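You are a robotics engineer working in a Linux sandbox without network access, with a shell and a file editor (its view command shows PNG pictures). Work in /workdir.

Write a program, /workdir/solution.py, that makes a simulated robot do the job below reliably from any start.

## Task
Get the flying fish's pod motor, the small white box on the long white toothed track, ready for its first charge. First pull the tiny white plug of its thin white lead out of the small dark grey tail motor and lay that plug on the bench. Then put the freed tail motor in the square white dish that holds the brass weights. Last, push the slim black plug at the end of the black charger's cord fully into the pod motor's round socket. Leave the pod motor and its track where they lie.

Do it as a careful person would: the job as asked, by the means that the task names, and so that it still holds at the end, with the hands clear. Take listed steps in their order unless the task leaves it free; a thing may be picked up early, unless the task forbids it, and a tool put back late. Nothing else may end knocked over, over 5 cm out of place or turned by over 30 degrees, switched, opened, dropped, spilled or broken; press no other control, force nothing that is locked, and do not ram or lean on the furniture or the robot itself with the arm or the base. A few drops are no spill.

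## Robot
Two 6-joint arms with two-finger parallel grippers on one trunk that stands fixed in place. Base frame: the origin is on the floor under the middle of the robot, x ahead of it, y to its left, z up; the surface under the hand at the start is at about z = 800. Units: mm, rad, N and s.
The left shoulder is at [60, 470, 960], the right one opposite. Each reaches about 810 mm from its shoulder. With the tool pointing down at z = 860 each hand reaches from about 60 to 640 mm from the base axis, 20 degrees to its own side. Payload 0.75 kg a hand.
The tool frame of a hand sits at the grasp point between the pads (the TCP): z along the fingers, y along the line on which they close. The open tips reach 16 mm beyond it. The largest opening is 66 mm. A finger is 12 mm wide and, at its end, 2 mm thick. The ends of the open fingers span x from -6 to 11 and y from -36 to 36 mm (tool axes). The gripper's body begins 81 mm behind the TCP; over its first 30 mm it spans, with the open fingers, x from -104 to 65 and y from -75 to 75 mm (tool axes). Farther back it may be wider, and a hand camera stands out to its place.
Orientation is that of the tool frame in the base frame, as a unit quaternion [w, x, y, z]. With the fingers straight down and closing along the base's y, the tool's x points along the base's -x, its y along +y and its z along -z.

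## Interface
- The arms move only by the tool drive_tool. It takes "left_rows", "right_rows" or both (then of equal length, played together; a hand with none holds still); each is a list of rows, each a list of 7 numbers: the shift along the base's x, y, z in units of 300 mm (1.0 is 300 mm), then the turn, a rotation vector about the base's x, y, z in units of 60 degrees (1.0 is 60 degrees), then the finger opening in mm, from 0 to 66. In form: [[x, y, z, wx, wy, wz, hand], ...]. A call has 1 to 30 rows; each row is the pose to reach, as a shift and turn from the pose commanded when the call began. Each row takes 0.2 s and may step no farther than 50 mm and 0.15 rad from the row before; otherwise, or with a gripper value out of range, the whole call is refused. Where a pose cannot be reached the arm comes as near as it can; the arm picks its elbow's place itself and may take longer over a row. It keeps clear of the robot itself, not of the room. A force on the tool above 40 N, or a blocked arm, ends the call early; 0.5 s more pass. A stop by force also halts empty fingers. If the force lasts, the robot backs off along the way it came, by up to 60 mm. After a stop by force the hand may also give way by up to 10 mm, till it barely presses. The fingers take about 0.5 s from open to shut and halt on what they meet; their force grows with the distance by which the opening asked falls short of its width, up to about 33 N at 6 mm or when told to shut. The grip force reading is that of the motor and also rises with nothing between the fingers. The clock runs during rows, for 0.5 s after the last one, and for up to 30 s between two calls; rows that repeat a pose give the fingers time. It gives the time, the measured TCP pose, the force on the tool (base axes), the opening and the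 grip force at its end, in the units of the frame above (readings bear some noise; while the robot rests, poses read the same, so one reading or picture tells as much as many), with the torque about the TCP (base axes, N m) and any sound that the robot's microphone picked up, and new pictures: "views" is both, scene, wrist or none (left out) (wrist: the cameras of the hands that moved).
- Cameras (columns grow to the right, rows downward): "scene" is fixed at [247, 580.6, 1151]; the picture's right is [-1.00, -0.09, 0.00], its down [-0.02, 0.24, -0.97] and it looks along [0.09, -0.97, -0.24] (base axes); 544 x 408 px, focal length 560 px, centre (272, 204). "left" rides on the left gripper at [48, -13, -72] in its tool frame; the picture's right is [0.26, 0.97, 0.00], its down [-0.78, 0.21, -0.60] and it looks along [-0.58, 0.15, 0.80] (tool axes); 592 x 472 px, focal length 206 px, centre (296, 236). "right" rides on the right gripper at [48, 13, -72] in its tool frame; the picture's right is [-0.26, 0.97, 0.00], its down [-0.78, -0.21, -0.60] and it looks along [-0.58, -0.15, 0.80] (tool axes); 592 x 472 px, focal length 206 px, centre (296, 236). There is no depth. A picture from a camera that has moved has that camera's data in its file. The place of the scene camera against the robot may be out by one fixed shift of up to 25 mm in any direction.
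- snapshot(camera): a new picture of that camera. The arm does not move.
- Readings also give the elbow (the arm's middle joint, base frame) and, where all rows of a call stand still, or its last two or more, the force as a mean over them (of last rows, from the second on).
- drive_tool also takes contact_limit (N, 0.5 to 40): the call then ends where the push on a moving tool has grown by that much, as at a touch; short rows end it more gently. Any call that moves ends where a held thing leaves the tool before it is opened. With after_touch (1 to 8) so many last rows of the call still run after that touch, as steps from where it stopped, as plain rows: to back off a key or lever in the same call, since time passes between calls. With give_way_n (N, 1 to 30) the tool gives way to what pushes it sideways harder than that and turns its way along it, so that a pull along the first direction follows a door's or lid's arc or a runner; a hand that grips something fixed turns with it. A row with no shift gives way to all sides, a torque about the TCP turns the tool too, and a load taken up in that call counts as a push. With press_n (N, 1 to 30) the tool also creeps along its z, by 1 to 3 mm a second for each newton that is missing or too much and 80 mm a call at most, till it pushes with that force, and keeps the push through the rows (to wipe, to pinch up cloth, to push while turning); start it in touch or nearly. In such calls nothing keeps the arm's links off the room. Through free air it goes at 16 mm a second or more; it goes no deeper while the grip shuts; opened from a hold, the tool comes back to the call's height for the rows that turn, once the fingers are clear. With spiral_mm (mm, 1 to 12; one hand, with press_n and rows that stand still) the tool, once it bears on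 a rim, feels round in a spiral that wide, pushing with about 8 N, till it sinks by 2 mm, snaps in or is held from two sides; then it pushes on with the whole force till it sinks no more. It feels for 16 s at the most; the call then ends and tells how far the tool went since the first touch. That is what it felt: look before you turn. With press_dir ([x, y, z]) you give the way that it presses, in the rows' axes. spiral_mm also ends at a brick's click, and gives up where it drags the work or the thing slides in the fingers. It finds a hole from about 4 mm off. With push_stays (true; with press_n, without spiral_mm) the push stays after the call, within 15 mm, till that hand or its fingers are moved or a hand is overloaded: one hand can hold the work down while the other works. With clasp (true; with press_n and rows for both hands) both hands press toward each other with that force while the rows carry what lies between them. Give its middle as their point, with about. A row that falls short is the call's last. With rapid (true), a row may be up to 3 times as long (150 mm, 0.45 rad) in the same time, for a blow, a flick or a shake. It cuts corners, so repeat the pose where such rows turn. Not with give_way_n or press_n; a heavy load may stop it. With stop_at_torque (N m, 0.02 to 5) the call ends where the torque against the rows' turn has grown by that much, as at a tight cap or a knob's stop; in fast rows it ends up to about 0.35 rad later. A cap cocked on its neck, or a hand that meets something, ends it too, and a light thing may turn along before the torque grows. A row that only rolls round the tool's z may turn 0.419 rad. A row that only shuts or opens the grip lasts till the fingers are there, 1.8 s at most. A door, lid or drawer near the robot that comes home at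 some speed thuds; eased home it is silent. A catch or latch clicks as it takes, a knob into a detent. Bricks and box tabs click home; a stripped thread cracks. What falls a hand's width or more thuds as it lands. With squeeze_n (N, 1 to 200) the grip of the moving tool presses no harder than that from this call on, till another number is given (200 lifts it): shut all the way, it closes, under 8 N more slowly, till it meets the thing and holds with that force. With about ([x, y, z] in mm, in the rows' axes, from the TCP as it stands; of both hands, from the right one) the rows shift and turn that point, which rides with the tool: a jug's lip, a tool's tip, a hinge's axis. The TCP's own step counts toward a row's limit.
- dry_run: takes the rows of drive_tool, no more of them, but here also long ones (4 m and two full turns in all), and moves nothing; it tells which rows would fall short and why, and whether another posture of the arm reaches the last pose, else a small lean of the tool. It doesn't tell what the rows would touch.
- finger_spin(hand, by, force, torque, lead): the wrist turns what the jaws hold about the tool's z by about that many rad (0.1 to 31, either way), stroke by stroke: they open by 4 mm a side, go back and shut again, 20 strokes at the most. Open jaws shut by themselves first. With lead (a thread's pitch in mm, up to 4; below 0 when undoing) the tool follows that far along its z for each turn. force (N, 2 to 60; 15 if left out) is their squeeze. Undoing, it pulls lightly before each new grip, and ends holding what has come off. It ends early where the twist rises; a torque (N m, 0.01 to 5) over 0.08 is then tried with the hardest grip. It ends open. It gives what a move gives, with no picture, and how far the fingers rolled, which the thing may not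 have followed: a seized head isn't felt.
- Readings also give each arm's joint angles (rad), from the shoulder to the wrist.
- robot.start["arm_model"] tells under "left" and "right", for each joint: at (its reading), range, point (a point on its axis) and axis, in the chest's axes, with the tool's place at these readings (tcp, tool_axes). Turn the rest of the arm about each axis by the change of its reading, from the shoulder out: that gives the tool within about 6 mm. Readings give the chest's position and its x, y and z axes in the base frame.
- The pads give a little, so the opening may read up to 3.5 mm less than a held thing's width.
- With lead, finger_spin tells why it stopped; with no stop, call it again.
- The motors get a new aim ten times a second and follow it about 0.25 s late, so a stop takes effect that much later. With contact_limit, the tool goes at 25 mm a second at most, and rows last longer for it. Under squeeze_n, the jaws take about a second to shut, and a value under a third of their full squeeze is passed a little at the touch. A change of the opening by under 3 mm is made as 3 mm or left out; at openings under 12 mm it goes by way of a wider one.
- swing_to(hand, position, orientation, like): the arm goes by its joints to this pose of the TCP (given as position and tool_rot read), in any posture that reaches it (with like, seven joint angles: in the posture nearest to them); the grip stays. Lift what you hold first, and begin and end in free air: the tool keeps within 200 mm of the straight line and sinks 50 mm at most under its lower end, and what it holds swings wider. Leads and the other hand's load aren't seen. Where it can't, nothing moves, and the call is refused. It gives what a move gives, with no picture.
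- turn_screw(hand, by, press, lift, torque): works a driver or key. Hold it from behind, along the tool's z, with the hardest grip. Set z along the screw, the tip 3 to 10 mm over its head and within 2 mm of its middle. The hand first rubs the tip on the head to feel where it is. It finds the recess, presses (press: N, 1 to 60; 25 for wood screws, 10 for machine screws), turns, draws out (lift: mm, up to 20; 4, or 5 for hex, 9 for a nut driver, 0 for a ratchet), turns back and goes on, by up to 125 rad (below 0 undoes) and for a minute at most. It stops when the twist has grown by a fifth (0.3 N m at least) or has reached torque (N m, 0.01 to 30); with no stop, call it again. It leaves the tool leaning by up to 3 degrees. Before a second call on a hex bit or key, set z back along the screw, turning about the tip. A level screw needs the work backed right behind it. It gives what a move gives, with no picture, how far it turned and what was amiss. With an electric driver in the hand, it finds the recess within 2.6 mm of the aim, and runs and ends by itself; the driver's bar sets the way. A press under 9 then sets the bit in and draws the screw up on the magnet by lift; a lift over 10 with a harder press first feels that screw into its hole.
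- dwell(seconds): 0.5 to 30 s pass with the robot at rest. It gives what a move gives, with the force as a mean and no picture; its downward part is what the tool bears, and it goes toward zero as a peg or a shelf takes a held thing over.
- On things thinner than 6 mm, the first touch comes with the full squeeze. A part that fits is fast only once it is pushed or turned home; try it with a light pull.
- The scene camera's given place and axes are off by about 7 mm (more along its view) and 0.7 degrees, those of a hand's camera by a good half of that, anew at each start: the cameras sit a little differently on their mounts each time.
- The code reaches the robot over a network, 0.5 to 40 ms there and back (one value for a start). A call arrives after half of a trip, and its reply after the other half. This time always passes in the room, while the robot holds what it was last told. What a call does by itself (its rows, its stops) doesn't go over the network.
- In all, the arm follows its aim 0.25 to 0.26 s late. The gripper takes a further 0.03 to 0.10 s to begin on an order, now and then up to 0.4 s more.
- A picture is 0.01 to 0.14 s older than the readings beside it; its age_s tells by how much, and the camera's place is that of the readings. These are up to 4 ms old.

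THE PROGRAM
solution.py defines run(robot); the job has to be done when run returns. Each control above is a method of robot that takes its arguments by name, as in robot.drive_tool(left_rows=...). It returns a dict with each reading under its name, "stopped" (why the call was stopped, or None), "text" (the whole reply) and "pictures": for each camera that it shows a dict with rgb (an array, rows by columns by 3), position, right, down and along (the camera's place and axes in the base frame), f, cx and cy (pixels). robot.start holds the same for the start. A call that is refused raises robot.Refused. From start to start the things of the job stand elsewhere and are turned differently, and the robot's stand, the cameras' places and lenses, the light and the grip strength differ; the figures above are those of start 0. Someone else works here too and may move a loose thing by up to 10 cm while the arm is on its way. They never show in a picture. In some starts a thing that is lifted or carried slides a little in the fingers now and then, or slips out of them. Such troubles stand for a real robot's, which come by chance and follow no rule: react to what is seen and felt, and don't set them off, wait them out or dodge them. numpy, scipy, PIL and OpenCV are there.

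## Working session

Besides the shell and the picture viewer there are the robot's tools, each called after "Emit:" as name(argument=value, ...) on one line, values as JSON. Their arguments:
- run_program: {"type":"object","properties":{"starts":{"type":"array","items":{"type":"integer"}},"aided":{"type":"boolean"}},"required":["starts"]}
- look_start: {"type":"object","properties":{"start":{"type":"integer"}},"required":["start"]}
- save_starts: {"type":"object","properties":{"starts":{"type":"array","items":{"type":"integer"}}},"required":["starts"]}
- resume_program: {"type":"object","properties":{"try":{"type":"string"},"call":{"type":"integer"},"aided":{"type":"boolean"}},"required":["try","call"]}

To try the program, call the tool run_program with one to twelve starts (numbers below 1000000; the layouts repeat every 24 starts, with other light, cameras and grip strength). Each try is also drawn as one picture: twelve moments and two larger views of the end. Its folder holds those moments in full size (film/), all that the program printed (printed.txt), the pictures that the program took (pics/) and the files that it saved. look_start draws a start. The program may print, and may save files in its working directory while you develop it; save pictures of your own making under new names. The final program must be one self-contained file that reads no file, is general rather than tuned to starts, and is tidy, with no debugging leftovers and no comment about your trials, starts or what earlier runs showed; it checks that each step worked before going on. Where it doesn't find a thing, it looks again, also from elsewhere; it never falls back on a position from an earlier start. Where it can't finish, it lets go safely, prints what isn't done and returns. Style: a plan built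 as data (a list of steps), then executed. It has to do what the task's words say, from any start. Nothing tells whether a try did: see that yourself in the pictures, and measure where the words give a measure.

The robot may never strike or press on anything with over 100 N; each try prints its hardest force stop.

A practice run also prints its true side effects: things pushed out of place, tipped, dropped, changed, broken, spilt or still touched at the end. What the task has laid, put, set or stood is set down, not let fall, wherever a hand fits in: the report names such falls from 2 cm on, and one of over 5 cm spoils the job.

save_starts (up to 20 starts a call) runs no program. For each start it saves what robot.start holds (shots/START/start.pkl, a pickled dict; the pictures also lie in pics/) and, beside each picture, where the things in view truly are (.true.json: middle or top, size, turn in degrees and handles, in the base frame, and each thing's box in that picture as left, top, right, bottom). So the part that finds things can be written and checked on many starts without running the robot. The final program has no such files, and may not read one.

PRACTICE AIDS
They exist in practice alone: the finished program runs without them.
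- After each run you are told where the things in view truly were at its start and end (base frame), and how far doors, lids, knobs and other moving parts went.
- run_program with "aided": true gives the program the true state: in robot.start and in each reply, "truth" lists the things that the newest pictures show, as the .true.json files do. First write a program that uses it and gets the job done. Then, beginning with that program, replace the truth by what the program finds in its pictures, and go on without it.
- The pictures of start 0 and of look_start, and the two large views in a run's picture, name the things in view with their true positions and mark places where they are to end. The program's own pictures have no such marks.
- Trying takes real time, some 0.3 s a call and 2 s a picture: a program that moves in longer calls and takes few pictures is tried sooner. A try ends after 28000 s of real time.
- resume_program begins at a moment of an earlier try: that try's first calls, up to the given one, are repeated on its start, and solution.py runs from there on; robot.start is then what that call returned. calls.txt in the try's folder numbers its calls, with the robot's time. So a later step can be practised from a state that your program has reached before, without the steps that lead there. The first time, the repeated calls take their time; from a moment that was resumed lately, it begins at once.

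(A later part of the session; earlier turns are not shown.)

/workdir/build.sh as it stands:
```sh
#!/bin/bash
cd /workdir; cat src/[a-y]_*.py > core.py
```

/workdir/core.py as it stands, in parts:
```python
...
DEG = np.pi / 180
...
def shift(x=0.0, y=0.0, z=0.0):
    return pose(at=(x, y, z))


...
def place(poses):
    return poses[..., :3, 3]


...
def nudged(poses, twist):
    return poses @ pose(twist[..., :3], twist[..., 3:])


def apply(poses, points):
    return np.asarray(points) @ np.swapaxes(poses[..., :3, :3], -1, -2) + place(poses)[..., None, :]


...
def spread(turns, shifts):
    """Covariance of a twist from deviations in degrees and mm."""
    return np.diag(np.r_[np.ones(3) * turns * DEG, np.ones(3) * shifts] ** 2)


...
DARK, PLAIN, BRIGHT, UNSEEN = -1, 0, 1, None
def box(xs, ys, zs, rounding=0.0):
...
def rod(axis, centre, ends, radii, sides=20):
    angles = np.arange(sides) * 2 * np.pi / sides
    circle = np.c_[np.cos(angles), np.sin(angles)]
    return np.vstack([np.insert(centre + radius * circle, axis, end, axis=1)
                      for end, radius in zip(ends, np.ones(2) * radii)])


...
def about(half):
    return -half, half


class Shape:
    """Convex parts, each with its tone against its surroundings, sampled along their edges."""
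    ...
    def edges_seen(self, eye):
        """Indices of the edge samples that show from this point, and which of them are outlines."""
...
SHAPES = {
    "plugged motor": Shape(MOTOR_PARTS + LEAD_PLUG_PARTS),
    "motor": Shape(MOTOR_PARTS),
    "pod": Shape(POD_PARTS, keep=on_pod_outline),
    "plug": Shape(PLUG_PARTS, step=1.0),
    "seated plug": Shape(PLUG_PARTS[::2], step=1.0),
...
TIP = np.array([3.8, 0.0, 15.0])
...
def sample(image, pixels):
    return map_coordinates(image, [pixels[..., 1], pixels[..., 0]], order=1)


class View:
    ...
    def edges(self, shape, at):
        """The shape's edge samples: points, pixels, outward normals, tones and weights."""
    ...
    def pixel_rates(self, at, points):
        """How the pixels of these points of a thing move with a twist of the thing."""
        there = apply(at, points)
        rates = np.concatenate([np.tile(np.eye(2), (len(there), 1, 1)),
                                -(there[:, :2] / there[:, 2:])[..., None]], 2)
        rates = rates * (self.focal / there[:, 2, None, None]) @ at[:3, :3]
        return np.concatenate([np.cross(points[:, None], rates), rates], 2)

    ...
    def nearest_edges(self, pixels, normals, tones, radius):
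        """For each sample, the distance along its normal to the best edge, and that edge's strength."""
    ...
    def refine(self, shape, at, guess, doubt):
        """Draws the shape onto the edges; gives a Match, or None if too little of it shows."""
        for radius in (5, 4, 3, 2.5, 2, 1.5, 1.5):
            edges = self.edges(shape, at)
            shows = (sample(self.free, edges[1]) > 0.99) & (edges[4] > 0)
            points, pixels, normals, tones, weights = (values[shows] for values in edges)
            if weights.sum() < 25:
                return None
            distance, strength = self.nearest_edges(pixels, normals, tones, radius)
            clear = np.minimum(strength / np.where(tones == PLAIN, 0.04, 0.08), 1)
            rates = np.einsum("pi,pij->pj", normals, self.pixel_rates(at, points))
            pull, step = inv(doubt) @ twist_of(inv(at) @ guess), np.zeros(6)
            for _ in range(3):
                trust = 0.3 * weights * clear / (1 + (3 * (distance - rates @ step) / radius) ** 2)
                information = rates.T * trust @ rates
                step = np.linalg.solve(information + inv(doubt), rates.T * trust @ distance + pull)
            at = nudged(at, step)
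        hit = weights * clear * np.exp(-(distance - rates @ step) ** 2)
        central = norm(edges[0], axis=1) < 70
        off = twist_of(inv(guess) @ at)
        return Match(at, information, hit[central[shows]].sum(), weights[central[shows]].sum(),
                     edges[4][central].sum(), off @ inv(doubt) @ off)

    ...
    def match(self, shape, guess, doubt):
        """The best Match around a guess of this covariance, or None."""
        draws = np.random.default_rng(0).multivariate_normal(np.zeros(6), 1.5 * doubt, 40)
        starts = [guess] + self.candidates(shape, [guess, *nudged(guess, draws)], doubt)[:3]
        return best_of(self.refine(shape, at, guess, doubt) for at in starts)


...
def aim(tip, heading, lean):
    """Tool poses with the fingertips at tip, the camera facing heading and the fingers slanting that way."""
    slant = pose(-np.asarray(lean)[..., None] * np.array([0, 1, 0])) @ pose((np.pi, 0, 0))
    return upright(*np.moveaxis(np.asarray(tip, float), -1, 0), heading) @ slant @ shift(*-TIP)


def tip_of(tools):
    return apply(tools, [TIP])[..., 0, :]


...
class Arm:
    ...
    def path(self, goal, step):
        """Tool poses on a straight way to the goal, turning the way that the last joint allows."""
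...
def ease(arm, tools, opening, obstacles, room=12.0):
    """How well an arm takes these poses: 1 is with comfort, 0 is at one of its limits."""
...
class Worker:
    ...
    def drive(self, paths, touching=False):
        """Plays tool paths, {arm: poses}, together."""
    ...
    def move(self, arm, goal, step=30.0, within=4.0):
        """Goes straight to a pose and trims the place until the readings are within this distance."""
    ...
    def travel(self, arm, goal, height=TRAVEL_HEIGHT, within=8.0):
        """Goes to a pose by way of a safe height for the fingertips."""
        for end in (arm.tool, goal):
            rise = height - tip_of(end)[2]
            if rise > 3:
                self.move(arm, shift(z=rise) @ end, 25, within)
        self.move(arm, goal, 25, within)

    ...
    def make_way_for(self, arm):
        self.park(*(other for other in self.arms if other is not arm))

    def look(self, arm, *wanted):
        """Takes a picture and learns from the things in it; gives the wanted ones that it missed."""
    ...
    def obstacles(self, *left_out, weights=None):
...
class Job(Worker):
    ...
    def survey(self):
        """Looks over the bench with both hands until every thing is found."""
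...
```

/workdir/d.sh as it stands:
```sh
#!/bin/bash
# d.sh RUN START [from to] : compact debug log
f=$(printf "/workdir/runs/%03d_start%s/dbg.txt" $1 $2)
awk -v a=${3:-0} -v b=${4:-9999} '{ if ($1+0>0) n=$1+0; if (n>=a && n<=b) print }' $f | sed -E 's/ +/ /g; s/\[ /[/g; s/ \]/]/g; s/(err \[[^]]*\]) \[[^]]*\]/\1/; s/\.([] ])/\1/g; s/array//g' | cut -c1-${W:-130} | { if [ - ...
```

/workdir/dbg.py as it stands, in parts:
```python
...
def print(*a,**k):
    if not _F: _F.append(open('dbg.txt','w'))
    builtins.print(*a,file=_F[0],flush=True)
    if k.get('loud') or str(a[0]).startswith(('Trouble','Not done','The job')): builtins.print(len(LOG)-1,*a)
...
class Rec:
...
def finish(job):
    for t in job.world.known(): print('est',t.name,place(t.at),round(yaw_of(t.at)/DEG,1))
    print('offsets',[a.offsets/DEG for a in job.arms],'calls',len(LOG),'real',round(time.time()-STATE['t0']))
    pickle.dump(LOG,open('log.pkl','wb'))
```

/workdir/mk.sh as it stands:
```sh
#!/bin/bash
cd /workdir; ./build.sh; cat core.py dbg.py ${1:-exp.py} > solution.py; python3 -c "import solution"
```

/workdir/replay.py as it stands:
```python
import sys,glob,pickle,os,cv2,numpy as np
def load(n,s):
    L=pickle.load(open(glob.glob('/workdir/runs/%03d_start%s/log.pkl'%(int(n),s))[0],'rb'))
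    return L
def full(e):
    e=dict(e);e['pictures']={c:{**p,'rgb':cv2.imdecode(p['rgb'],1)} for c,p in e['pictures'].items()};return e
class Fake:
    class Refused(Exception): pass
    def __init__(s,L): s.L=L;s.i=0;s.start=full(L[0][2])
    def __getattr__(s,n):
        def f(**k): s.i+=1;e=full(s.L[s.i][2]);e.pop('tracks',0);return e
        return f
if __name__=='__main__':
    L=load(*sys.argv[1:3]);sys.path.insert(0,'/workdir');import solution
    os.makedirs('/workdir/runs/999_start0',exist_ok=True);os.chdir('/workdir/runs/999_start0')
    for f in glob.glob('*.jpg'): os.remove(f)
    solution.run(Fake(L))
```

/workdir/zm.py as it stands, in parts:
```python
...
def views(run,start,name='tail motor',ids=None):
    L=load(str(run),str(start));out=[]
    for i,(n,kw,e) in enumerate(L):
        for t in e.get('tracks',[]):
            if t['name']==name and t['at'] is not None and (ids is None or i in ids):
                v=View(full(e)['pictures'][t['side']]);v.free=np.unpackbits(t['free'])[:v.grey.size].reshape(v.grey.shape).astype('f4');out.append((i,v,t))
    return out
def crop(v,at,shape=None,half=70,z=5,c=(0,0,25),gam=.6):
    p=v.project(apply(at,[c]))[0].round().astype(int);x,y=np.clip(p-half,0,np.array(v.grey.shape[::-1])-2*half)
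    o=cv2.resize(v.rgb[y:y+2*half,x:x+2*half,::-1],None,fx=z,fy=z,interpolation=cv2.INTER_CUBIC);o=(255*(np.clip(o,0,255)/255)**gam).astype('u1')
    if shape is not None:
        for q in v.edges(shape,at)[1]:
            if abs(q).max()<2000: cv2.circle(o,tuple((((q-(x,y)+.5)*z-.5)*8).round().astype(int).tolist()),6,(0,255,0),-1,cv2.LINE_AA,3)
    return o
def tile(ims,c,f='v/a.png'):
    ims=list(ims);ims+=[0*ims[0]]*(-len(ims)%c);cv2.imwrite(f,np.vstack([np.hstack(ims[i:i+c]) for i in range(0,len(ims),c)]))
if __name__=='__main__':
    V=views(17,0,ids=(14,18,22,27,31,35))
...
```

View /workdir/v/a.png

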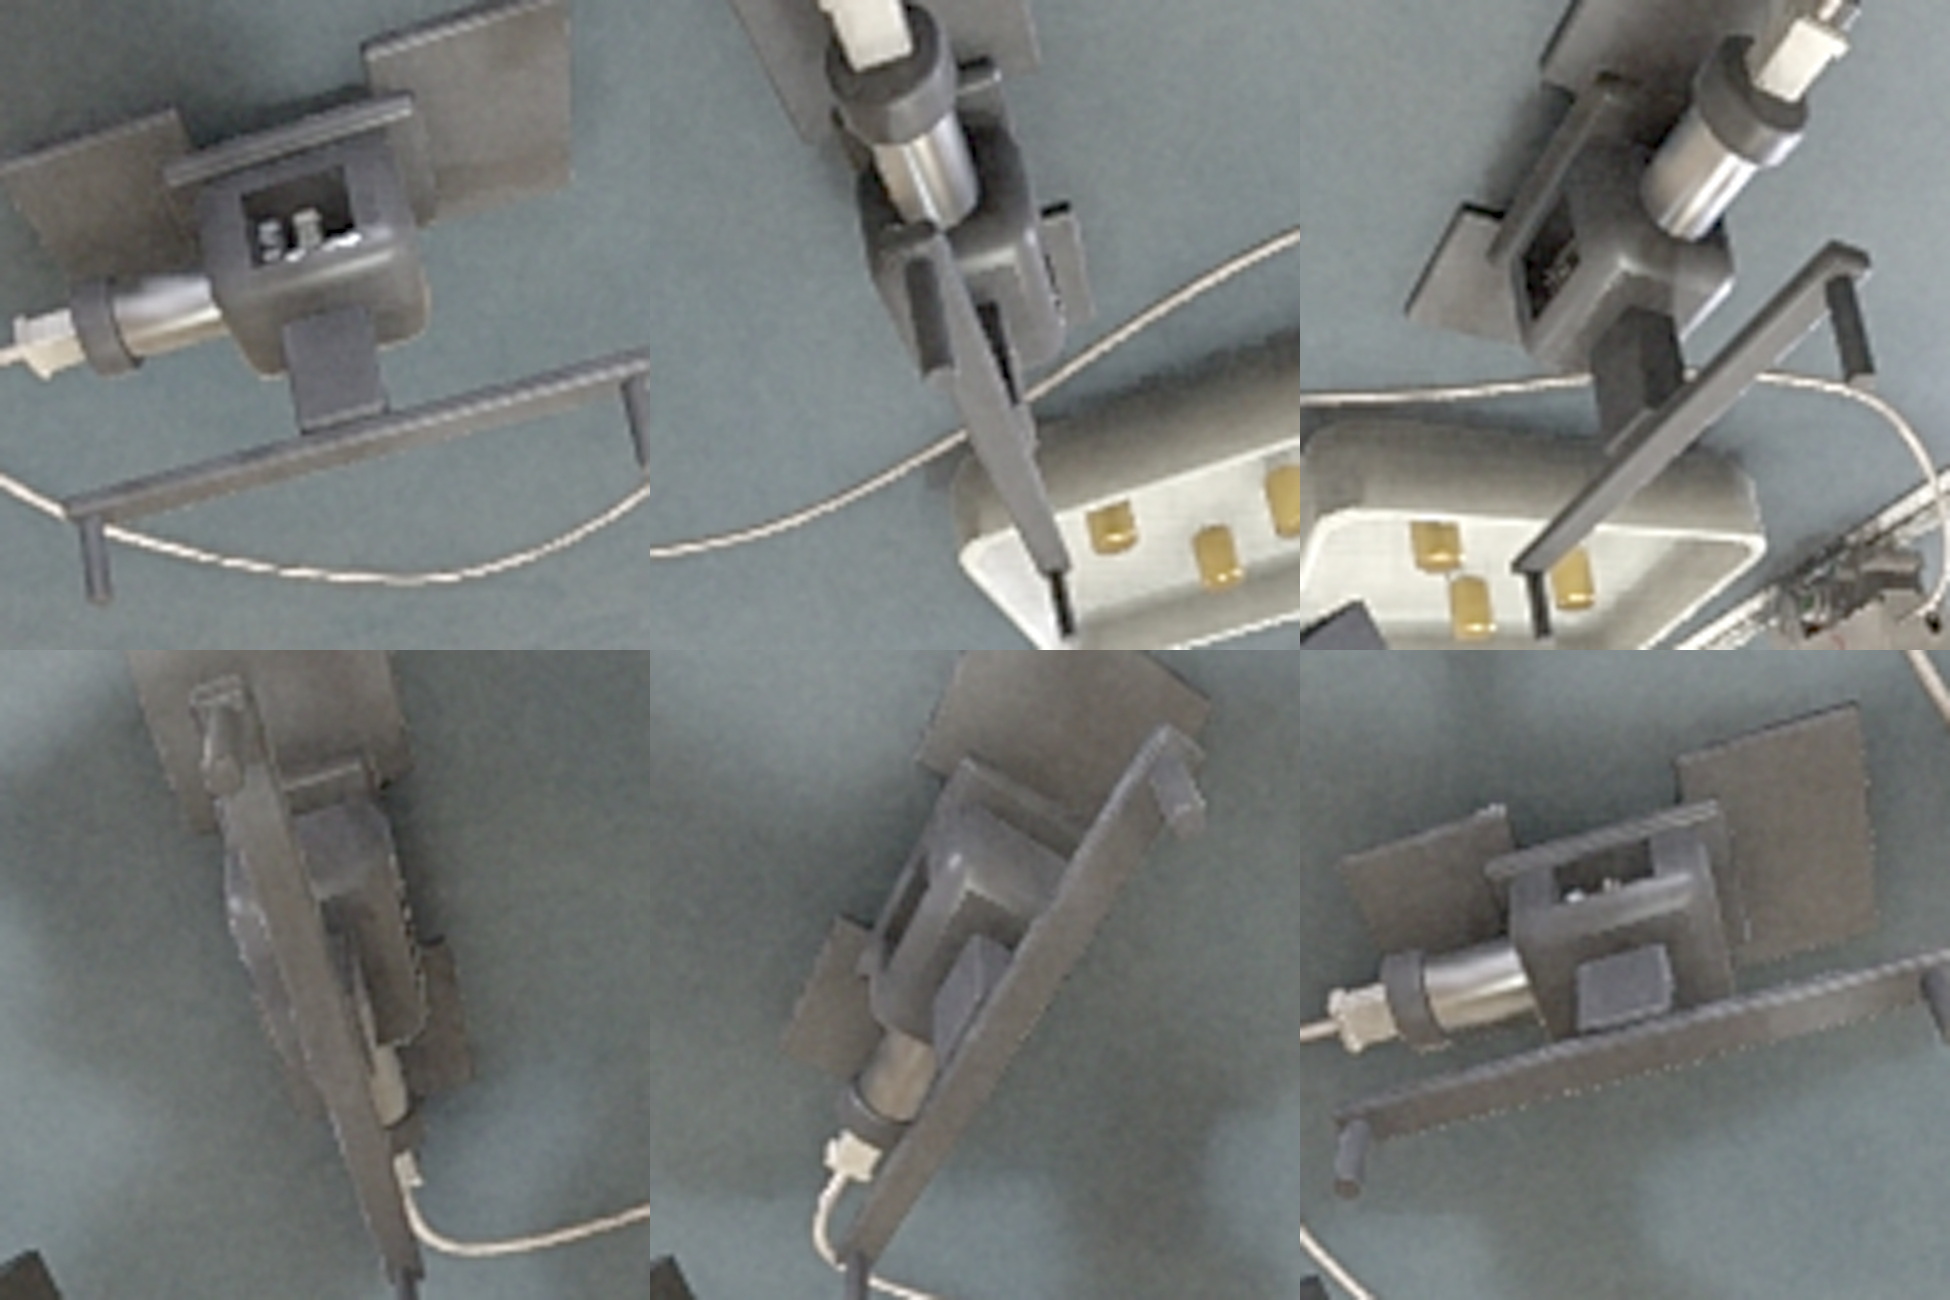

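```bash
cd /workdir; cat > fit5.py <<'E'
import sys,pickle
from zm import *
np.set_printoptions(precision=2,suppress=True,linewidth=200)
P=dict(px=16,pyi=11.7,pyo=38,pz=1.5,fx=10.8,fy=16.5,fz0=2,fz1=4.5,gx=10.65,gy=13.9,gz0=5.5,gz1=26,gr=4,cr=4.9,cz=16.5,ky0=-33.7,ky1=-28.3,kr=6.3,sx=3.6,sy=5.6,sz=41,rx=3,ry=40.4,rz0=41.5,rz1=44,ny=37,nr=1.5,nz=56.7,lx=3.1,lz=1.8,ly=-42,mx=3.8,mz=2.2,my=-43.1)
FIX={'px','pyo'}
def parts(P,plug=True):
    p=type('o',(),P)
    L=[(box(about(p.gx),about(p.gy),(p.gz0,p.gz1),p.gr),PLAIN),(box(about(p.fx),about(p.fy),(p.fz0,p.fz1)),PLAIN),
    (box(about(p.px),(-p.pyo,-p.pyi),(0,p.pz)),PLAIN),(box(about(p.px),(p.pyi,p.pyo),(0,p.pz)),PLAIN),
    (rod(1,(0,p.cz),(p.ky1,-p.gy),p.cr),PLAIN),(rod(1,(0,p.cz),(p.ky0,p.ky1),p.kr),PLAIN),
    (box(about(p.sx),about(p.sy),(p.gz1,p.sz)),PLAIN),(box(about(p.rx),about(p.ry),(p.rz0,p.rz1)),PLAIN),
    (rod(2,(0,p.ny),(p.rz1,p.nz),p.nr,8),PLAIN),(rod(2,(0,-p.ny),(p.rz1,p.nz),p.nr,8),PLAIN)]
    if plug: L+=[(box(about(p.lx),(p.ly,p.ky0),(p.cz-p.lz,p.cz+p.lz)),BRIGHT),(box(about(p.mx),(p.my,p.ly+.1),(p.cz-p.mz,p.cz+p.mz)),BRIGHT)]
    return L
def derivs(P,sh,plug,keys):
    D=np.zeros((len(sh.point),3,len(keys)));b=parts(P,plug)
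    for k,key in enumerate(keys):
        q=parts({**P,key:P[key]+.1},plug)
        for i,((u,_),(w,_)) in enumerate(zip(b,q)):
            d=(w-u)*10
            if abs(d).max()<1e-9: continue
            m=sh.part==i;A=np.c_[u,np.ones(len(u))];c=np.linalg.lstsq(A,d,rcond=None)[0];res=d-A@c
            near=norm(sh.point[m][:,None]-u,axis=2).argmin(1);D[m,:,k]=np.c_[sh.point[m],np.ones(m.sum())]@c+res[near]
    return D
if __name__=='__main__':
    V=views(17,0)+views(13,0,ids=range(10,62))+views(12,0,ids=range(10,107))+views(8,1)
    V=[[v,t,t['at'],t['shape']!='motor'] for i,v,t in V if norm(place(t['at']))<185 and t['ok']];print(len(V))
    keys=[k for k in P if k not in FIX];P0=dict(P)
    for it,rad in enumerate([3,3,3,2.5,2.5,2,2,2,1.5,1.5,1.5,1.5]):
        S={b:Shape(parts(P,b)) for b in (0,1)};D={b:derivs(P,S[b],b,keys) for b in (0,1)}
        H=np.eye(len(keys))/1.0;g=np.zeros(len(keys));Q=[]
        for e in V:
            v,t,at,b=e;sh=S[b];doubt=spread(3,6)
            m=v.match(sh,at,spread(1.5,3)) if it in(0,5,9) else v.refine(sh,at,at,doubt)
            if not m: continue
            at=e[2]=m.at;Q.append(m.quality)
            seen,_=sh.edges_seen(place(inv(at)));pts,px,n,tones,w=v.edges(sh,at);ok=(sample(v.free,px)>.99)&(w>0)
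            d,s=v.nearest_edges(px,n,tones,rad);c=np.minimum(s/np.where(tones==0,.04,.08),1)
            R=np.einsum('pi,pij->pj',n,v.pixel_rates(at,pts));J=np.einsum('pi,pik->pk',R[:,3:],D[b][seen])
            tr=.3*w*c*ok/(1+(3*d/rad)**2)
            A=R.T*tr@R+inv(doubt);B=R.T*tr@J
            H+=J.T*tr@J-B.T@inv(A)@B;g+=J.T*tr@d-B.T@inv(A)@(R.T*tr@d)
        st=np.linalg.solve(H,g)*1.5
        for k,x in zip(keys,st): P[k]+=np.clip(x,-.7,.7)
        P['pz']=max(P['pz'],.3)
        print(it,np.mean(Q).round(3),np.min(Q).round(2),abs(st).max().round(2),flush=True)
    print({k:round(float(x),2) for k,x in P.items()})
    pickle.dump((P,[(v.rgb.astype('u1'),v.free>0,t,at,b) for v,t,at,b in V]),open('fit5.pkl','wb'))
    tile([crop(v,at,S[b],half=75,z=4) for v,t,at,b in [V[i] for i in (0,2,5,11,22,27)]],3)
E
time python3 fit5.py
```

```text
68
0 0.612 0.44 0.96
1 0.635 0.53 0.53
2 0.638 0.54 0.92
3 0.642 0.55 0.31
4 0.645 0.55 0.2
5 0.651 0.51 0.22
6 0.651 0.51 0.23
7 0.653 0.5 0.25
8 0.655 0.56 0.25
9 0.601 0.51 0.25
10 0.596 0.52 0.25
11 0.596 0.52 0.25
{'px': 16.0, 'pyi': 12.79, 'pyo': 38.0, 'pz': 0.3, 'fx': 10.62, 'fy': 16.81, 'fz0': 2.31, 'fz1': 2.39, 'gx': 11.01, 'gy': 13.83, 'gz0': 4.66, 'gz1': 23.43, 'gr': 3.07, 'cr': 4.22, 'cz': 14.45, 'ky0': -33.94, 'ky1': -28.5, 'kr': 6.36, 'sx': 3.43, 'sy': 5.58, 'sz': 40.32, 'rx': 2.77, 'ry': 40.14, 'rz0': 42.27, 'rz1': 42.33, 'ny': 36.66, 'nr': 1.58, 'nz': 56.43, 'lx': 3.1, 'lz': 1.76, 'ly': -43.66, 'mx': 3.4, 'mz': 1.99, 'my': -43.58}
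real	0m59.078s
user	0m56.532s
sys	0m2.673s
```

View /workdir/v/a.png

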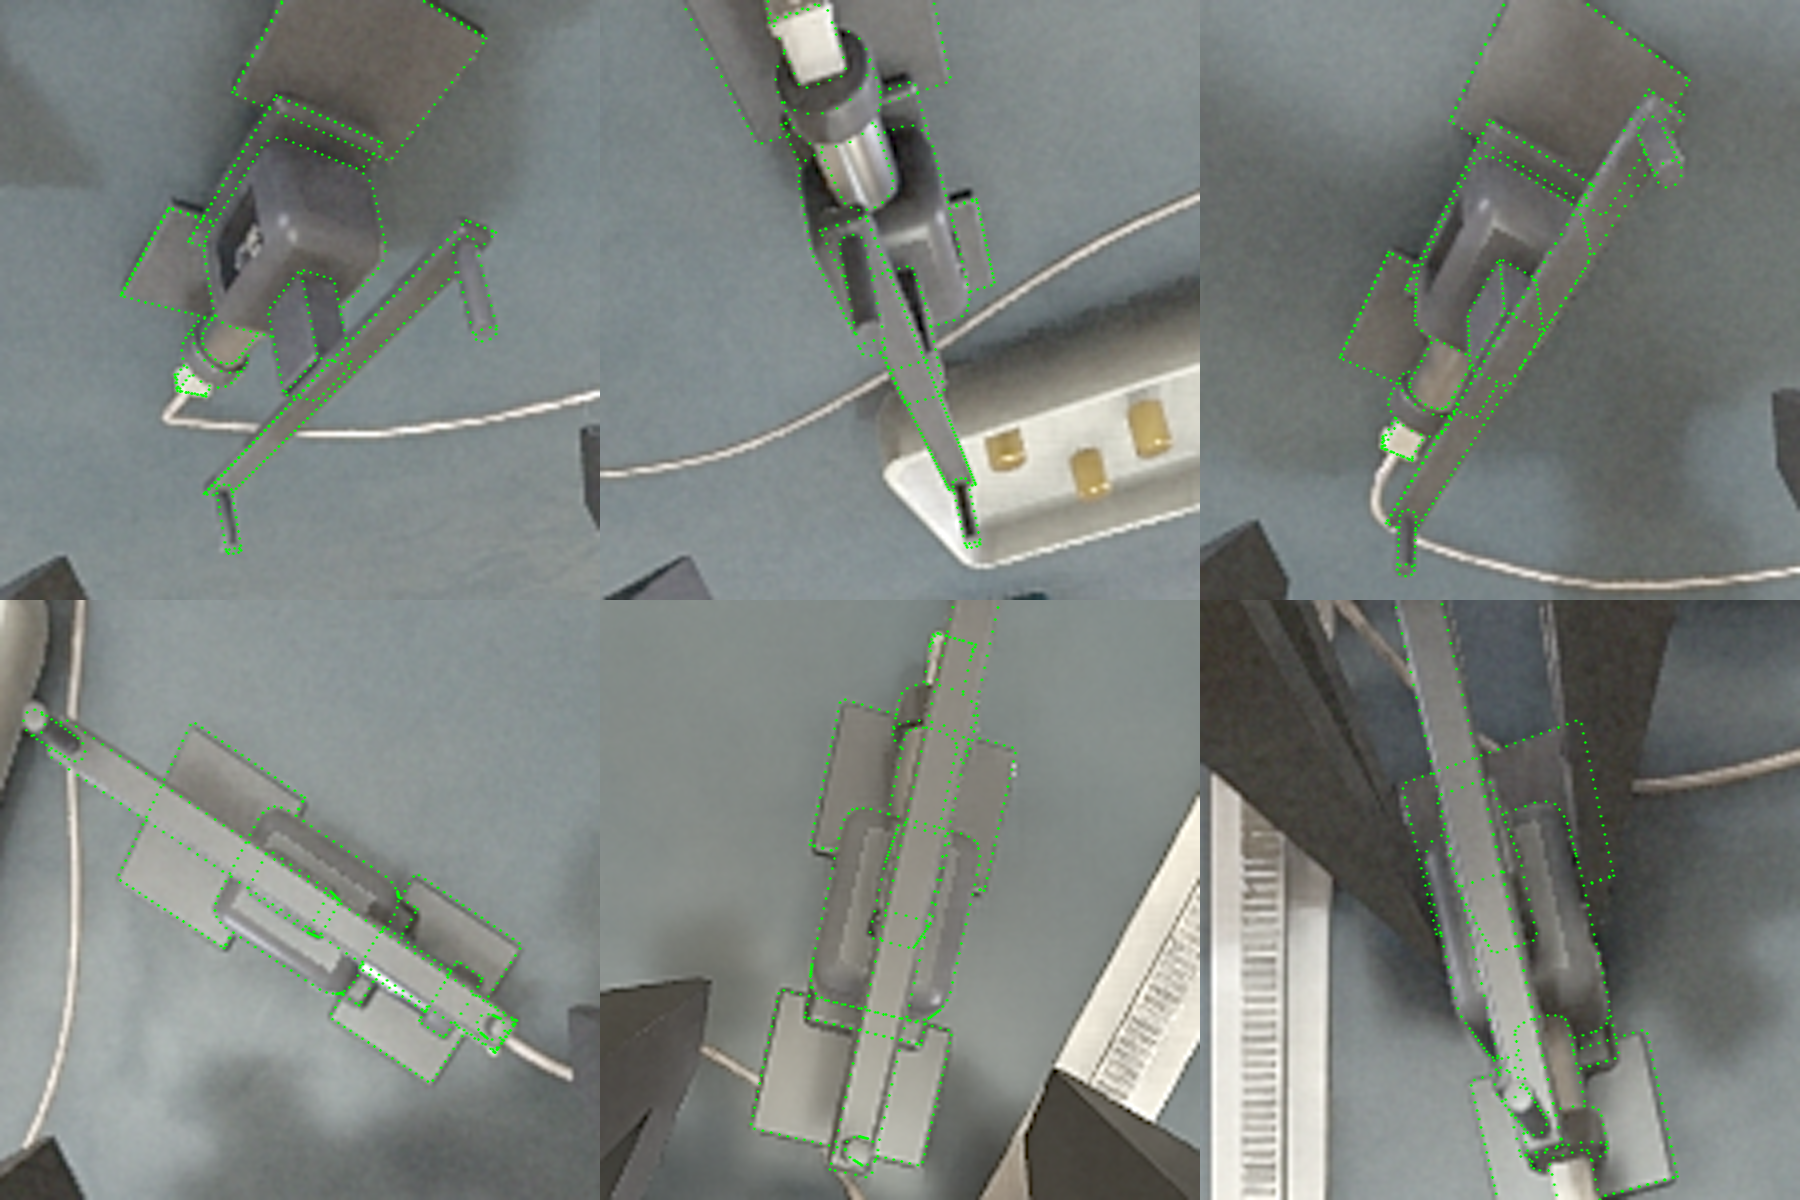

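```bash
cd /workdir; cat > t7.py <<'E'
from fit5 import *
Pn=pickle.load(open('fit5.pkl','rb'))[0]
new=Shape([(p+(0,0,1.8),t) for p,t in parts(Pn)])
for run,ids in ((13,(51,53,55,58)),(12,(51,56,58))):
  for i,v,t in views(run,0,ids=ids):
    def tip(at): return apply(inv(at)@inv(t['cam'])@t['tool'],[TIP])[0]
    print(run,i,'guess',tip(t['guess']),'old',tip(t['at']),round(t['q'],2),'sd',np.sqrt(t['doubt'].diagonal())*np.r_[[57]*3,[1]*3])
    for nm,sh in (('old',SHAPES['plugged motor']),('new',new)):
      o=[]
      for dz in (-12,-8,-4,0,4):
        at=t['at'].copy();at[:3,3]*=1+dz/129
        m=v.refine(sh,at,at,spread(3,8));o.append('%.1f q%.2f'%(tip(m.at)[2],m.quality))
      print('    ',nm,o)
E
python3 t7.py; W=150 ./d.sh 13 0 44 58
```

```text
13 51 guess [ -1.96 -63.37  47.95] old [ -4.07 -66.98  53.94] 0.61 sd [1.18 1.41 1.49 7.55 4.98 5.47]
     old ['54.1 q0.60', '56.6 q0.62', '54.7 q0.62', '54.7 q0.62', '54.8 q0.62']
     new ['47.5 q0.59', '54.5 q0.61', '48.6 q0.63', '49.1 q0.62', '51.6 q0.60']
13 53 guess [  0.95 -64.39  50.09] old [  1.4  -64.37  50.08] 0.62 sd [0.54 0.49 0.57 1.31 1.01 1.24]
     old ['49.9 q0.59', '52.7 q0.62', '52.7 q0.62', '50.7 q0.61', '51.0 q0.62']
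     new ['48.0 q0.61', '45.0 q0.65', '45.1 q0.65', '45.1 q0.65', '48.8 q0.59']
13 55 guess [  0.37 -41.1   17.07] old [ -0.21 -38.08  19.76] 0.59 sd [0.67 0.62 0.72 2.57 1.86 2.08]
     old ['10.2 q0.50', '24.0 q0.58', '19.4 q0.60', '20.0 q0.60', '23.5 q0.61']
     new ['13.0 q0.52', '12.8 q0.53', '16.9 q0.54', '16.8 q0.54', '16.6 q0.54']
13 58 guess [ -0.29 -39.64  12.44] old [ -0.39 -39.74  12.54] 0.59 sd [0.5  0.47 0.57 1.35 1.   1.16]
     old ['2.6 q0.51', '13.5 q0.56', '12.9 q0.60', '17.4 q0.56', '17.5 q0.58']
     new ['5.4 q0.50', '6.4 q0.48', '10.0 q0.53', '10.7 q0.53', '14.2 q0.55']
12 51 guess [ -0.95 -42.15  13.8 ] old [ -1.53 -40.78  10.14] 0.64 sd [0.6  0.59 0.66 2.15 1.99 2.01]
     old ['5.8 q0.52', '9.9 q0.60', '7.6 q0.64', '7.7 q0.64', '9.6 q0.64']
     new ['7.9 q0.49', '5.5 q0.52', '9.9 q0.55', '10.0 q0.54', '10.1 q0.54']
12 56 guess [ -0.53 -39.98  11.87] old [ -0.53 -39.87  11.46] 0.61 sd [0.43 0.4  0.52 0.9  0.85 0.83]
     old ['9.3 q0.51', '13.5 q0.57', '11.0 q0.62', '11.0 q0.62', '11.0 q0.62']
     new ['10.0 q0.48', '11.7 q0.51', '11.9 q0.58', '13.3 q0.55', '13.9 q0.55']
12 58 guess [  0.15 -40.2   11.73] old [  0.05 -39.84  10.96] 0.66 sd [0.58 0.39 0.52 0.85 0.8  0.93]
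     old ['8.3 q0.55', '10.0 q0.68', '10.1 q0.67', '10.2 q0.67', '10.3 q0.67']
     new ['11.1 q0.51', '11.5 q0.58', '11.2 q0.58', '11.2 q0.58', '11.5 q0.58']
 44 mv l n2 t81 [392.5 -132.1 817.5] err [-0.4 0.5 0] F [-17 27 1] w 40.0
 45 look l | tail d114 q0.59 s1.00 e0.4/0.3 m1 | pod d159 q0.74 s0.60 e0.4/0.4 m2 | char d185 q0.61 s0.62 e1.2/0.3 m2
 46 fingers l 0 -> 21.0 33.0 [392.6 -133.1 817.9] F [-17 25 1]
 47 look l | tail d114 q0.56 s0.83 e0.2/0.8 m0 | char d184 q0.64 s0.62 e0.4/0.2 m0
 48 mv r n2 t86 [416.7 -243 894.5] err [0 0.4 -0.5] F [0 1 -8] w 26.0
 49 mv r n2 t87 [408 -198.3 893.2] err [0.2 -1.6 -1.8] F [-12 -6 1] w 26.0
 50 mv r n2 t88 [405.9 -196.7 849.1] err [-1.9 -0 -1.6] F [-2 -2 4] w 26.0
 51 look r | tail d171 q0.61 s0.79 e7.3/0.6 m6
 52 mv r n1 t90 [409.2 -196.7 850.1] err [0.9 -0.3 -0.3] F [-10 -7 4] w 26.0
 53 look r | tail d174 q0.62 s0.78 e0.5/0.3 m1
 54 mv r n6 t93 [403.5 -173.5 817.6] err [0.3 1.2 1.6] F [4 1 6] w 26.0
 55 look r | tail d134 q0.59 s0.79 e4.6/1.4 m9
 56 mv r n3 t96 [402.3 -172.2 813.4] err [-0.4 0.7 1.1] F [2 1 6] w 26.0
 57 mv r n1 t97 [402.4 -172.5 812.7] err [-0.3 0.5 0.4] F [1 2 8] w 26.0
 58 look r | tail d129 q0.59 s0.70 e0.4/0.6 m2
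 leadplug white 94.81189 91.0
```

```bash
cd /workdir; cat > t7.py <<'E'
from fit5 import *
ims=[]
for run in (13,12):
  for i,v,t in views(run,0,ids=(58,)):
    ims+=[crop(v,t['at'],s,half=90,z=5,c=(0,-15,20)) for s in (SHAPES['plugged motor'],)]
tile(ims,2)
E
python3 t7.py
```

```text
(no output)
```

View /workdir/v/a.png

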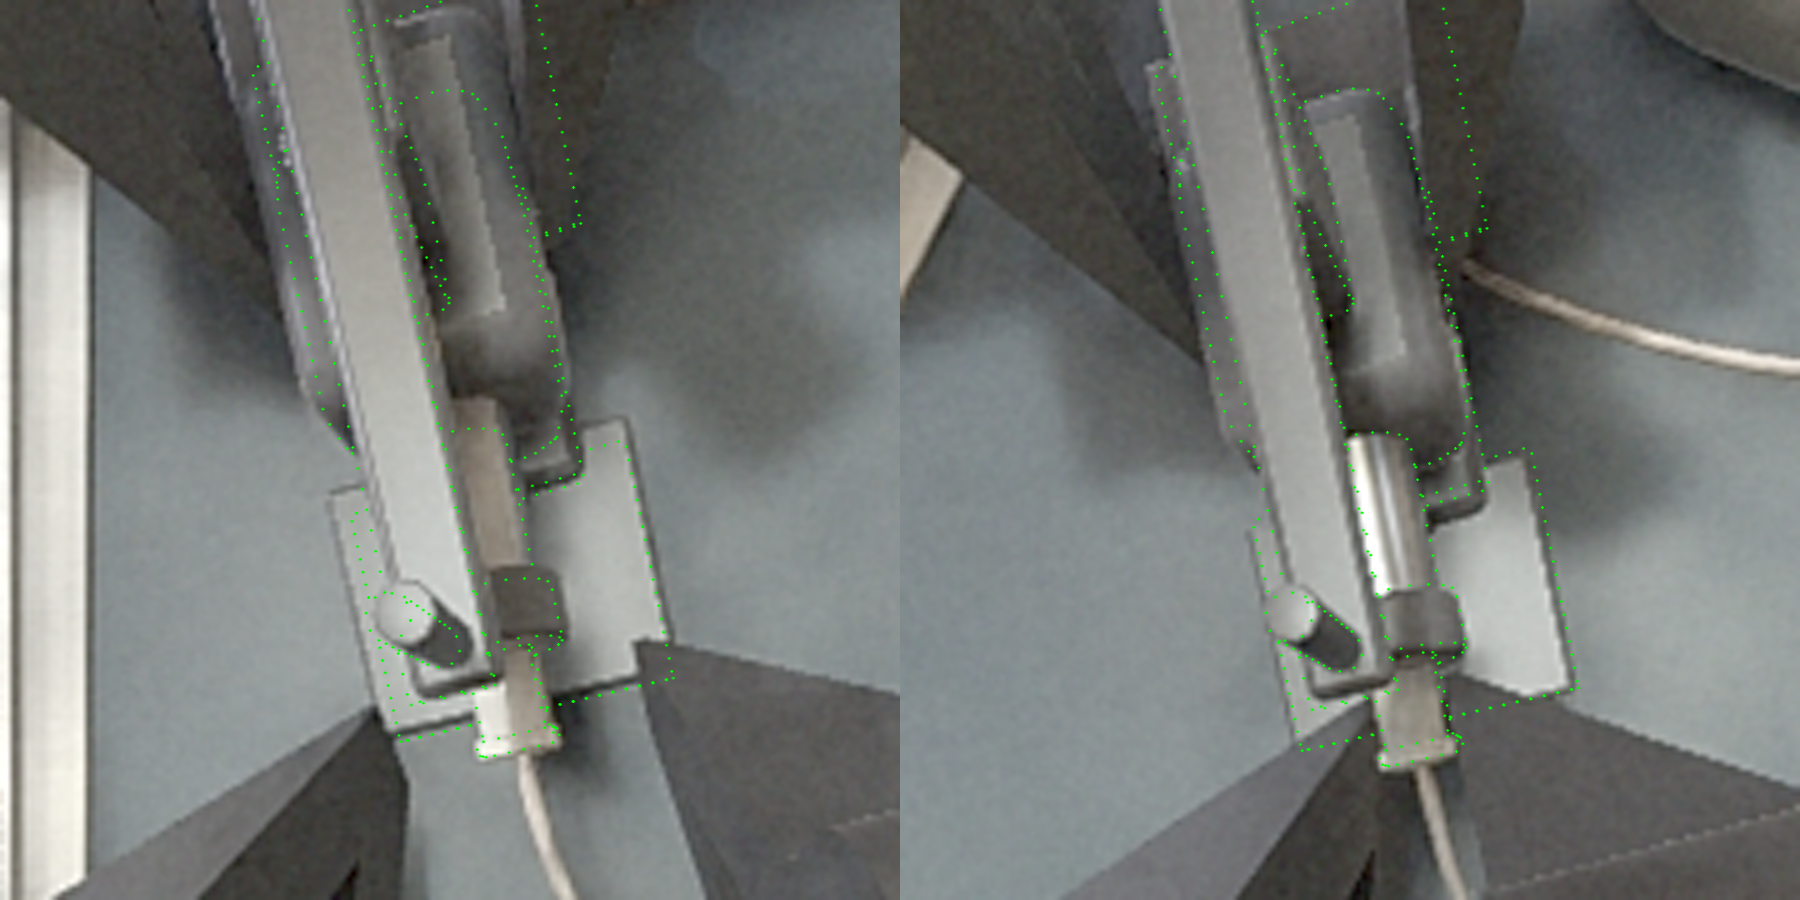

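```bash
cd /workdir; cat > t8.py <<'E'
from fit5 import *
import time
P.update(px=16,pyi=12.8,pyo=38,pz=2,fx=10.6,fy=16.9,fz0=2,fz1=4.4,gx=10.8,gy=13.85,gz0=4.4,gz1=26,gr=3.2,cr=4.3,cz=16.5,ky0=-33.9,ky1=-28.5,kr=6.35,sx=3.4,sy=5.6,sz=42.2,rx=2.8,ry=40.1,rz0=42.2,rz1=44.6,ny=36.7,nr=1.7,nz=58.4,lx=3.1,lz=1.8,ly=-42.3,mx=3.6,mz=2.2,my=-43.5)
H={b:Shape(parts(P,b)) for b in (0,1)}
if __name__=='__main__':
  rng=np.random.default_rng(0)
  for run,ids in ((13,(51,58)),(12,(56,))):
    for i,v,t in views(run,0,ids=ids):
      def tip(at): return apply(inv(at)@inv(t['cam'])@t['tool'],[TIP])[0]
      for nm,sh in (('old',SHAPES['plugged motor']),('hand',H[1])):
        t0=time.time();d=spread(1.5,(2,4,7));M=[v.refine(sh,at,t['guess'],spread(2,10)) for at in nudged(t['guess'],rng.multivariate_normal(np.zeros(6),d,150))]
        M=sorted(filter(None,M),key=lambda m:-m.quality);o=[]
        for m in M:
            if all(norm(tip(m.at)-tip(k.at))>1.5 for k in o): o.append(m)
        print(run,i,nm,round(time.time()-t0,1),[(tip(m.at).round(1).tolist(),round(float(m.quality),2),int(sum(norm(tip(m.at)-tip(k.at))<1.5 for k in M))) for m in o[:4]])
E
python3 t8.py
```

```text
13 51 old 2.8 [([-4.1, -67.4, 54.8], 0.63, 11), ([-4.1, -64.5, 56.6], 0.63, 11), ([-3.9, -63.6, 55.1], 0.6, 7), ([-4.2, -64.5, 53.6], 0.59, 7)]
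13 51 hand 2.9 [([-4.2, -63.8, 54.9], 0.68, 12), ([-4.5, -64.4, 51.3], 0.67, 7), ([-4.5, -64.7, 49.8], 0.65, 11), ([-4.1, -64.3, 56.8], 0.65, 9)]
13 58 old 2.9 [([-1.0, -39.5, 7.1], 0.62, 7), ([-0.5, -38.7, 2.9], 0.6, 2), ([-0.4, -39.8, 13.0], 0.6, 10), ([0.2, -42.1, 19.8], 0.59, 5)]
13 58 hand 2.7 [([-0.7, -40.5, 9.1], 0.64, 21), ([-0.4, -41.2, 14.2], 0.56, 4), ([-1.7, -40.0, 5.3], 0.56, 2), ([-0.5, -40.0, 15.1], 0.56, 6)]
12 56 old 2.6 [([-0.8, -38.8, 10.1], 0.63, 6), ([0.1, -40.4, 14.7], 0.61, 10), ([1.5, -41.9, 24.6], 0.59, 3), ([1.5, -39.5, 24.4], 0.59, 4)]
12 56 hand 2.7 [([0.1, -40.4, 16.6], 0.62, 9), ([-0.8, -39.9, 12.1], 0.61, 10), ([-0.1, -40.2, 14.5], 0.61, 15), ([0.4, -39.9, 18.1], 0.55, 7)]
```

```bash
cd /workdir; cat > t9.py <<'E'
from fit5 import *
V=views(13,0,ids=(45,51,58,201))+views(8,1)[3:40:9]
ims=[];tt=[]
for i,v,t in V[:8]:
    ims.append(crop(v,t['at'],half=110,z=2,c=(0,0,20)))
    rgb=cv2.GaussianBlur(v.rgb,(0,0),.8)+6
    L=np.log(rgb);a=L[...,0]-.7*L[...,1]-.3*L[...,2];a-=np.median(a[:160])
    keep=v.rgb;v.rgb=np.dstack([np.clip(80+a*800,0,255)]*3);tt.append(crop(v,t['at'],half=110,z=2,c=(0,0,20),gam=1));v.rgb=keep
tile(ims[:4]+tt[:4]+ims[4:]+tt[4:],4)
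E
python3 t9.py
```

```text
(no output)
```

View /workdir/v/a.png

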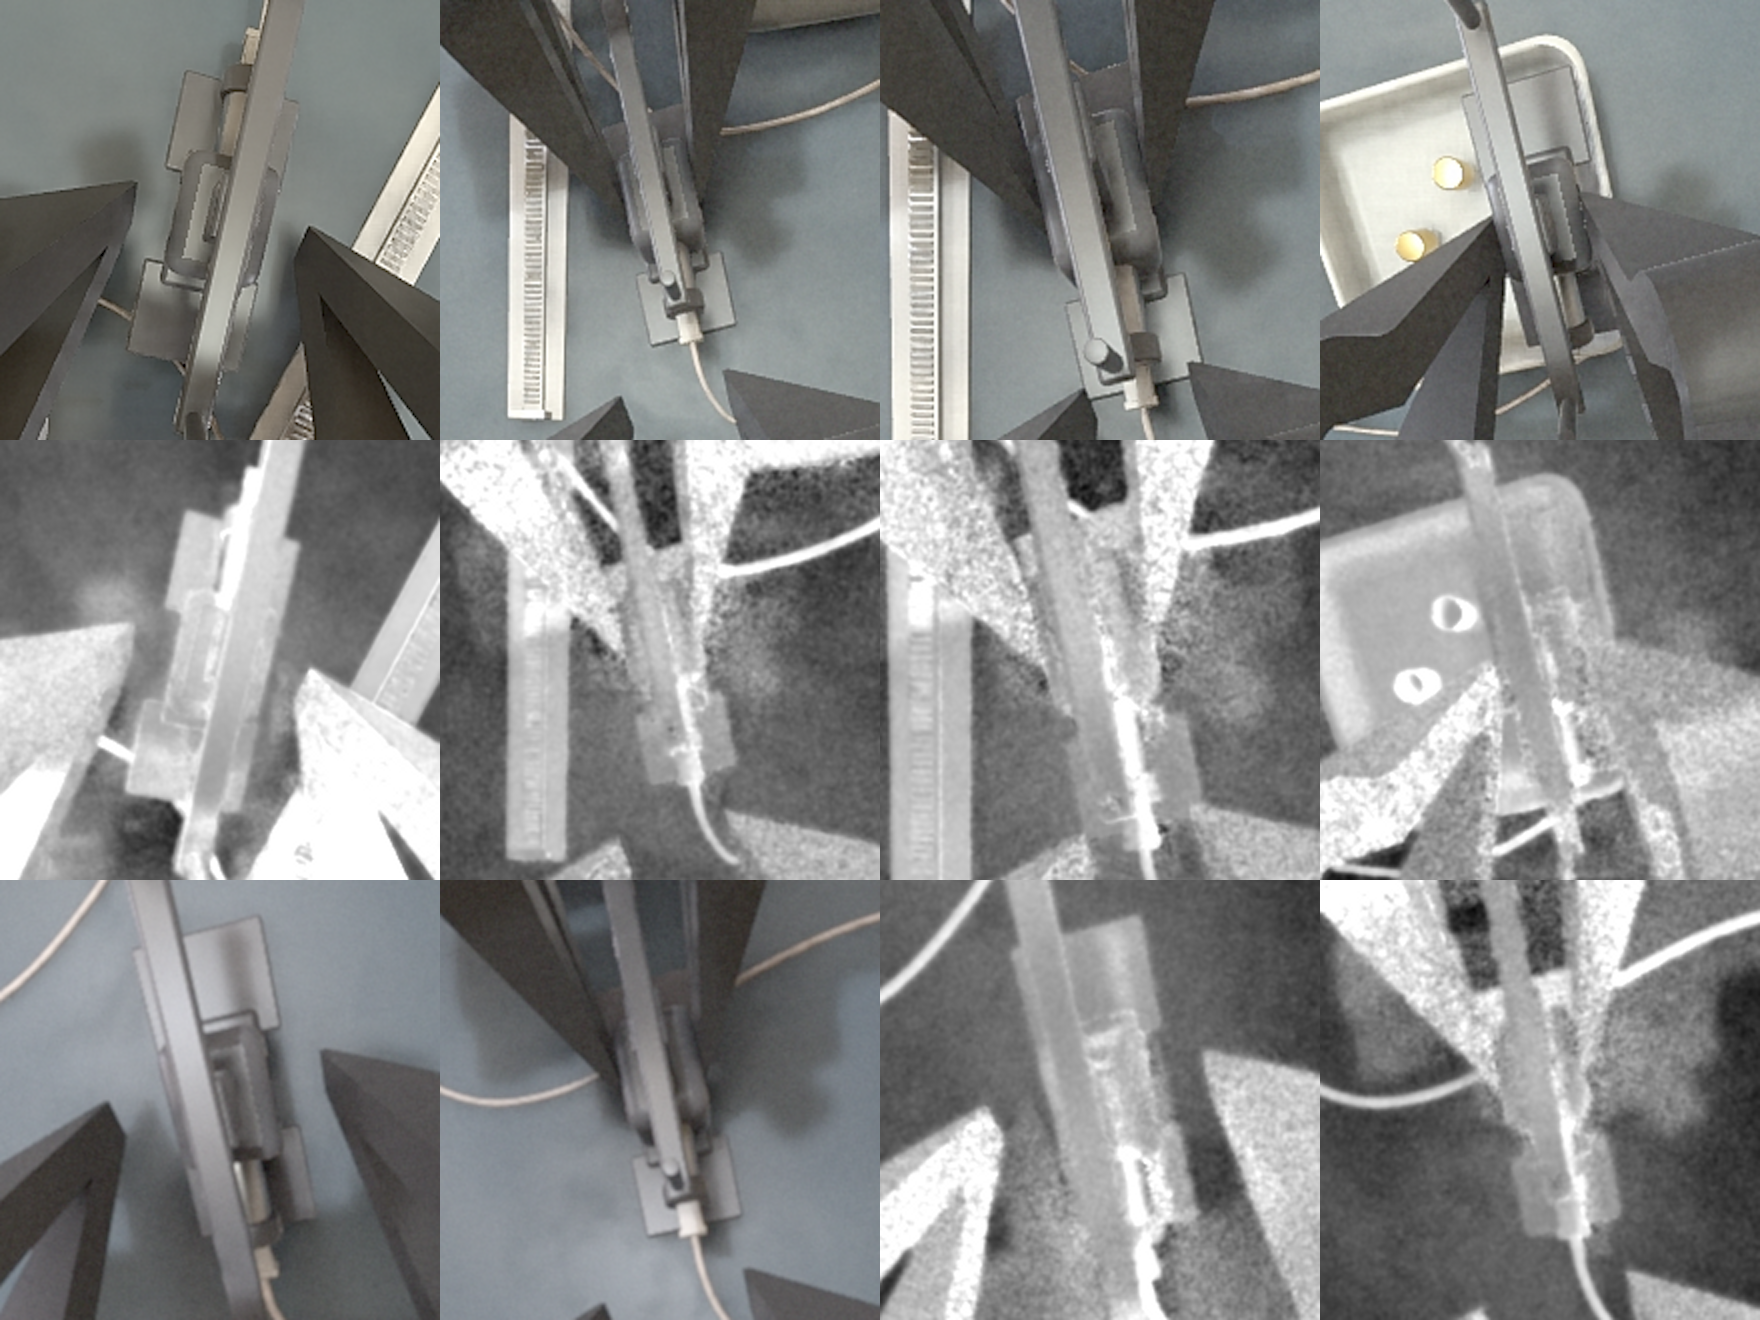

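```bash
cd /workdir; cat > exp2.py <<'E'
def run(robot):
    s=Job(Rec(robot));STATE['job']=s
    try:
        s.survey();r=s.right;s.make_way_for(r);r.asked_opening=30
        for lean,h,xy in ((32,60,(405,-88)),(15,60,(405,-88)),(0,60,(405,-88)),(-15,200,(410,-88)),(-30,200,(410,-88))):
            T=lambda z:aim((*xy,800+z),h*DEG,lean*DEG)
            print('lean',lean,ease(r,T(0)[None],30,s.obstacles(),8.0))
            s.travel(r,T(50),within=10);s.look(r,s.pod,s.dish);s.move(r,T(18),5,6);s.look(r,s.pod,s.dish)
            out=[]
            for i in range(12):
                z=tip_of(r.tool)[2]
                s.drive({r:r.path(shift(z=-3)@r.tool,3)},touching=True);out.append((round(tip_of(r.tool)[2]-800,1),round(r.force[2])))
                if r.force[2]>17: break
            s.look(r,s.pod,s.dish);print('RES',lean,[(float(a),b) for a,b in out],round(tip_of(r.tool)[2]-800,1),(inv(r.tool)[:3,2]).round(3).tolist(),loud=True)
            s.move(r,T(40),8,10)
    except Exception: print(traceback.format_exc()[-300:],loud=True)
    finish(s)
E
./mk.sh exp2.py
```

```text
(no output)
```

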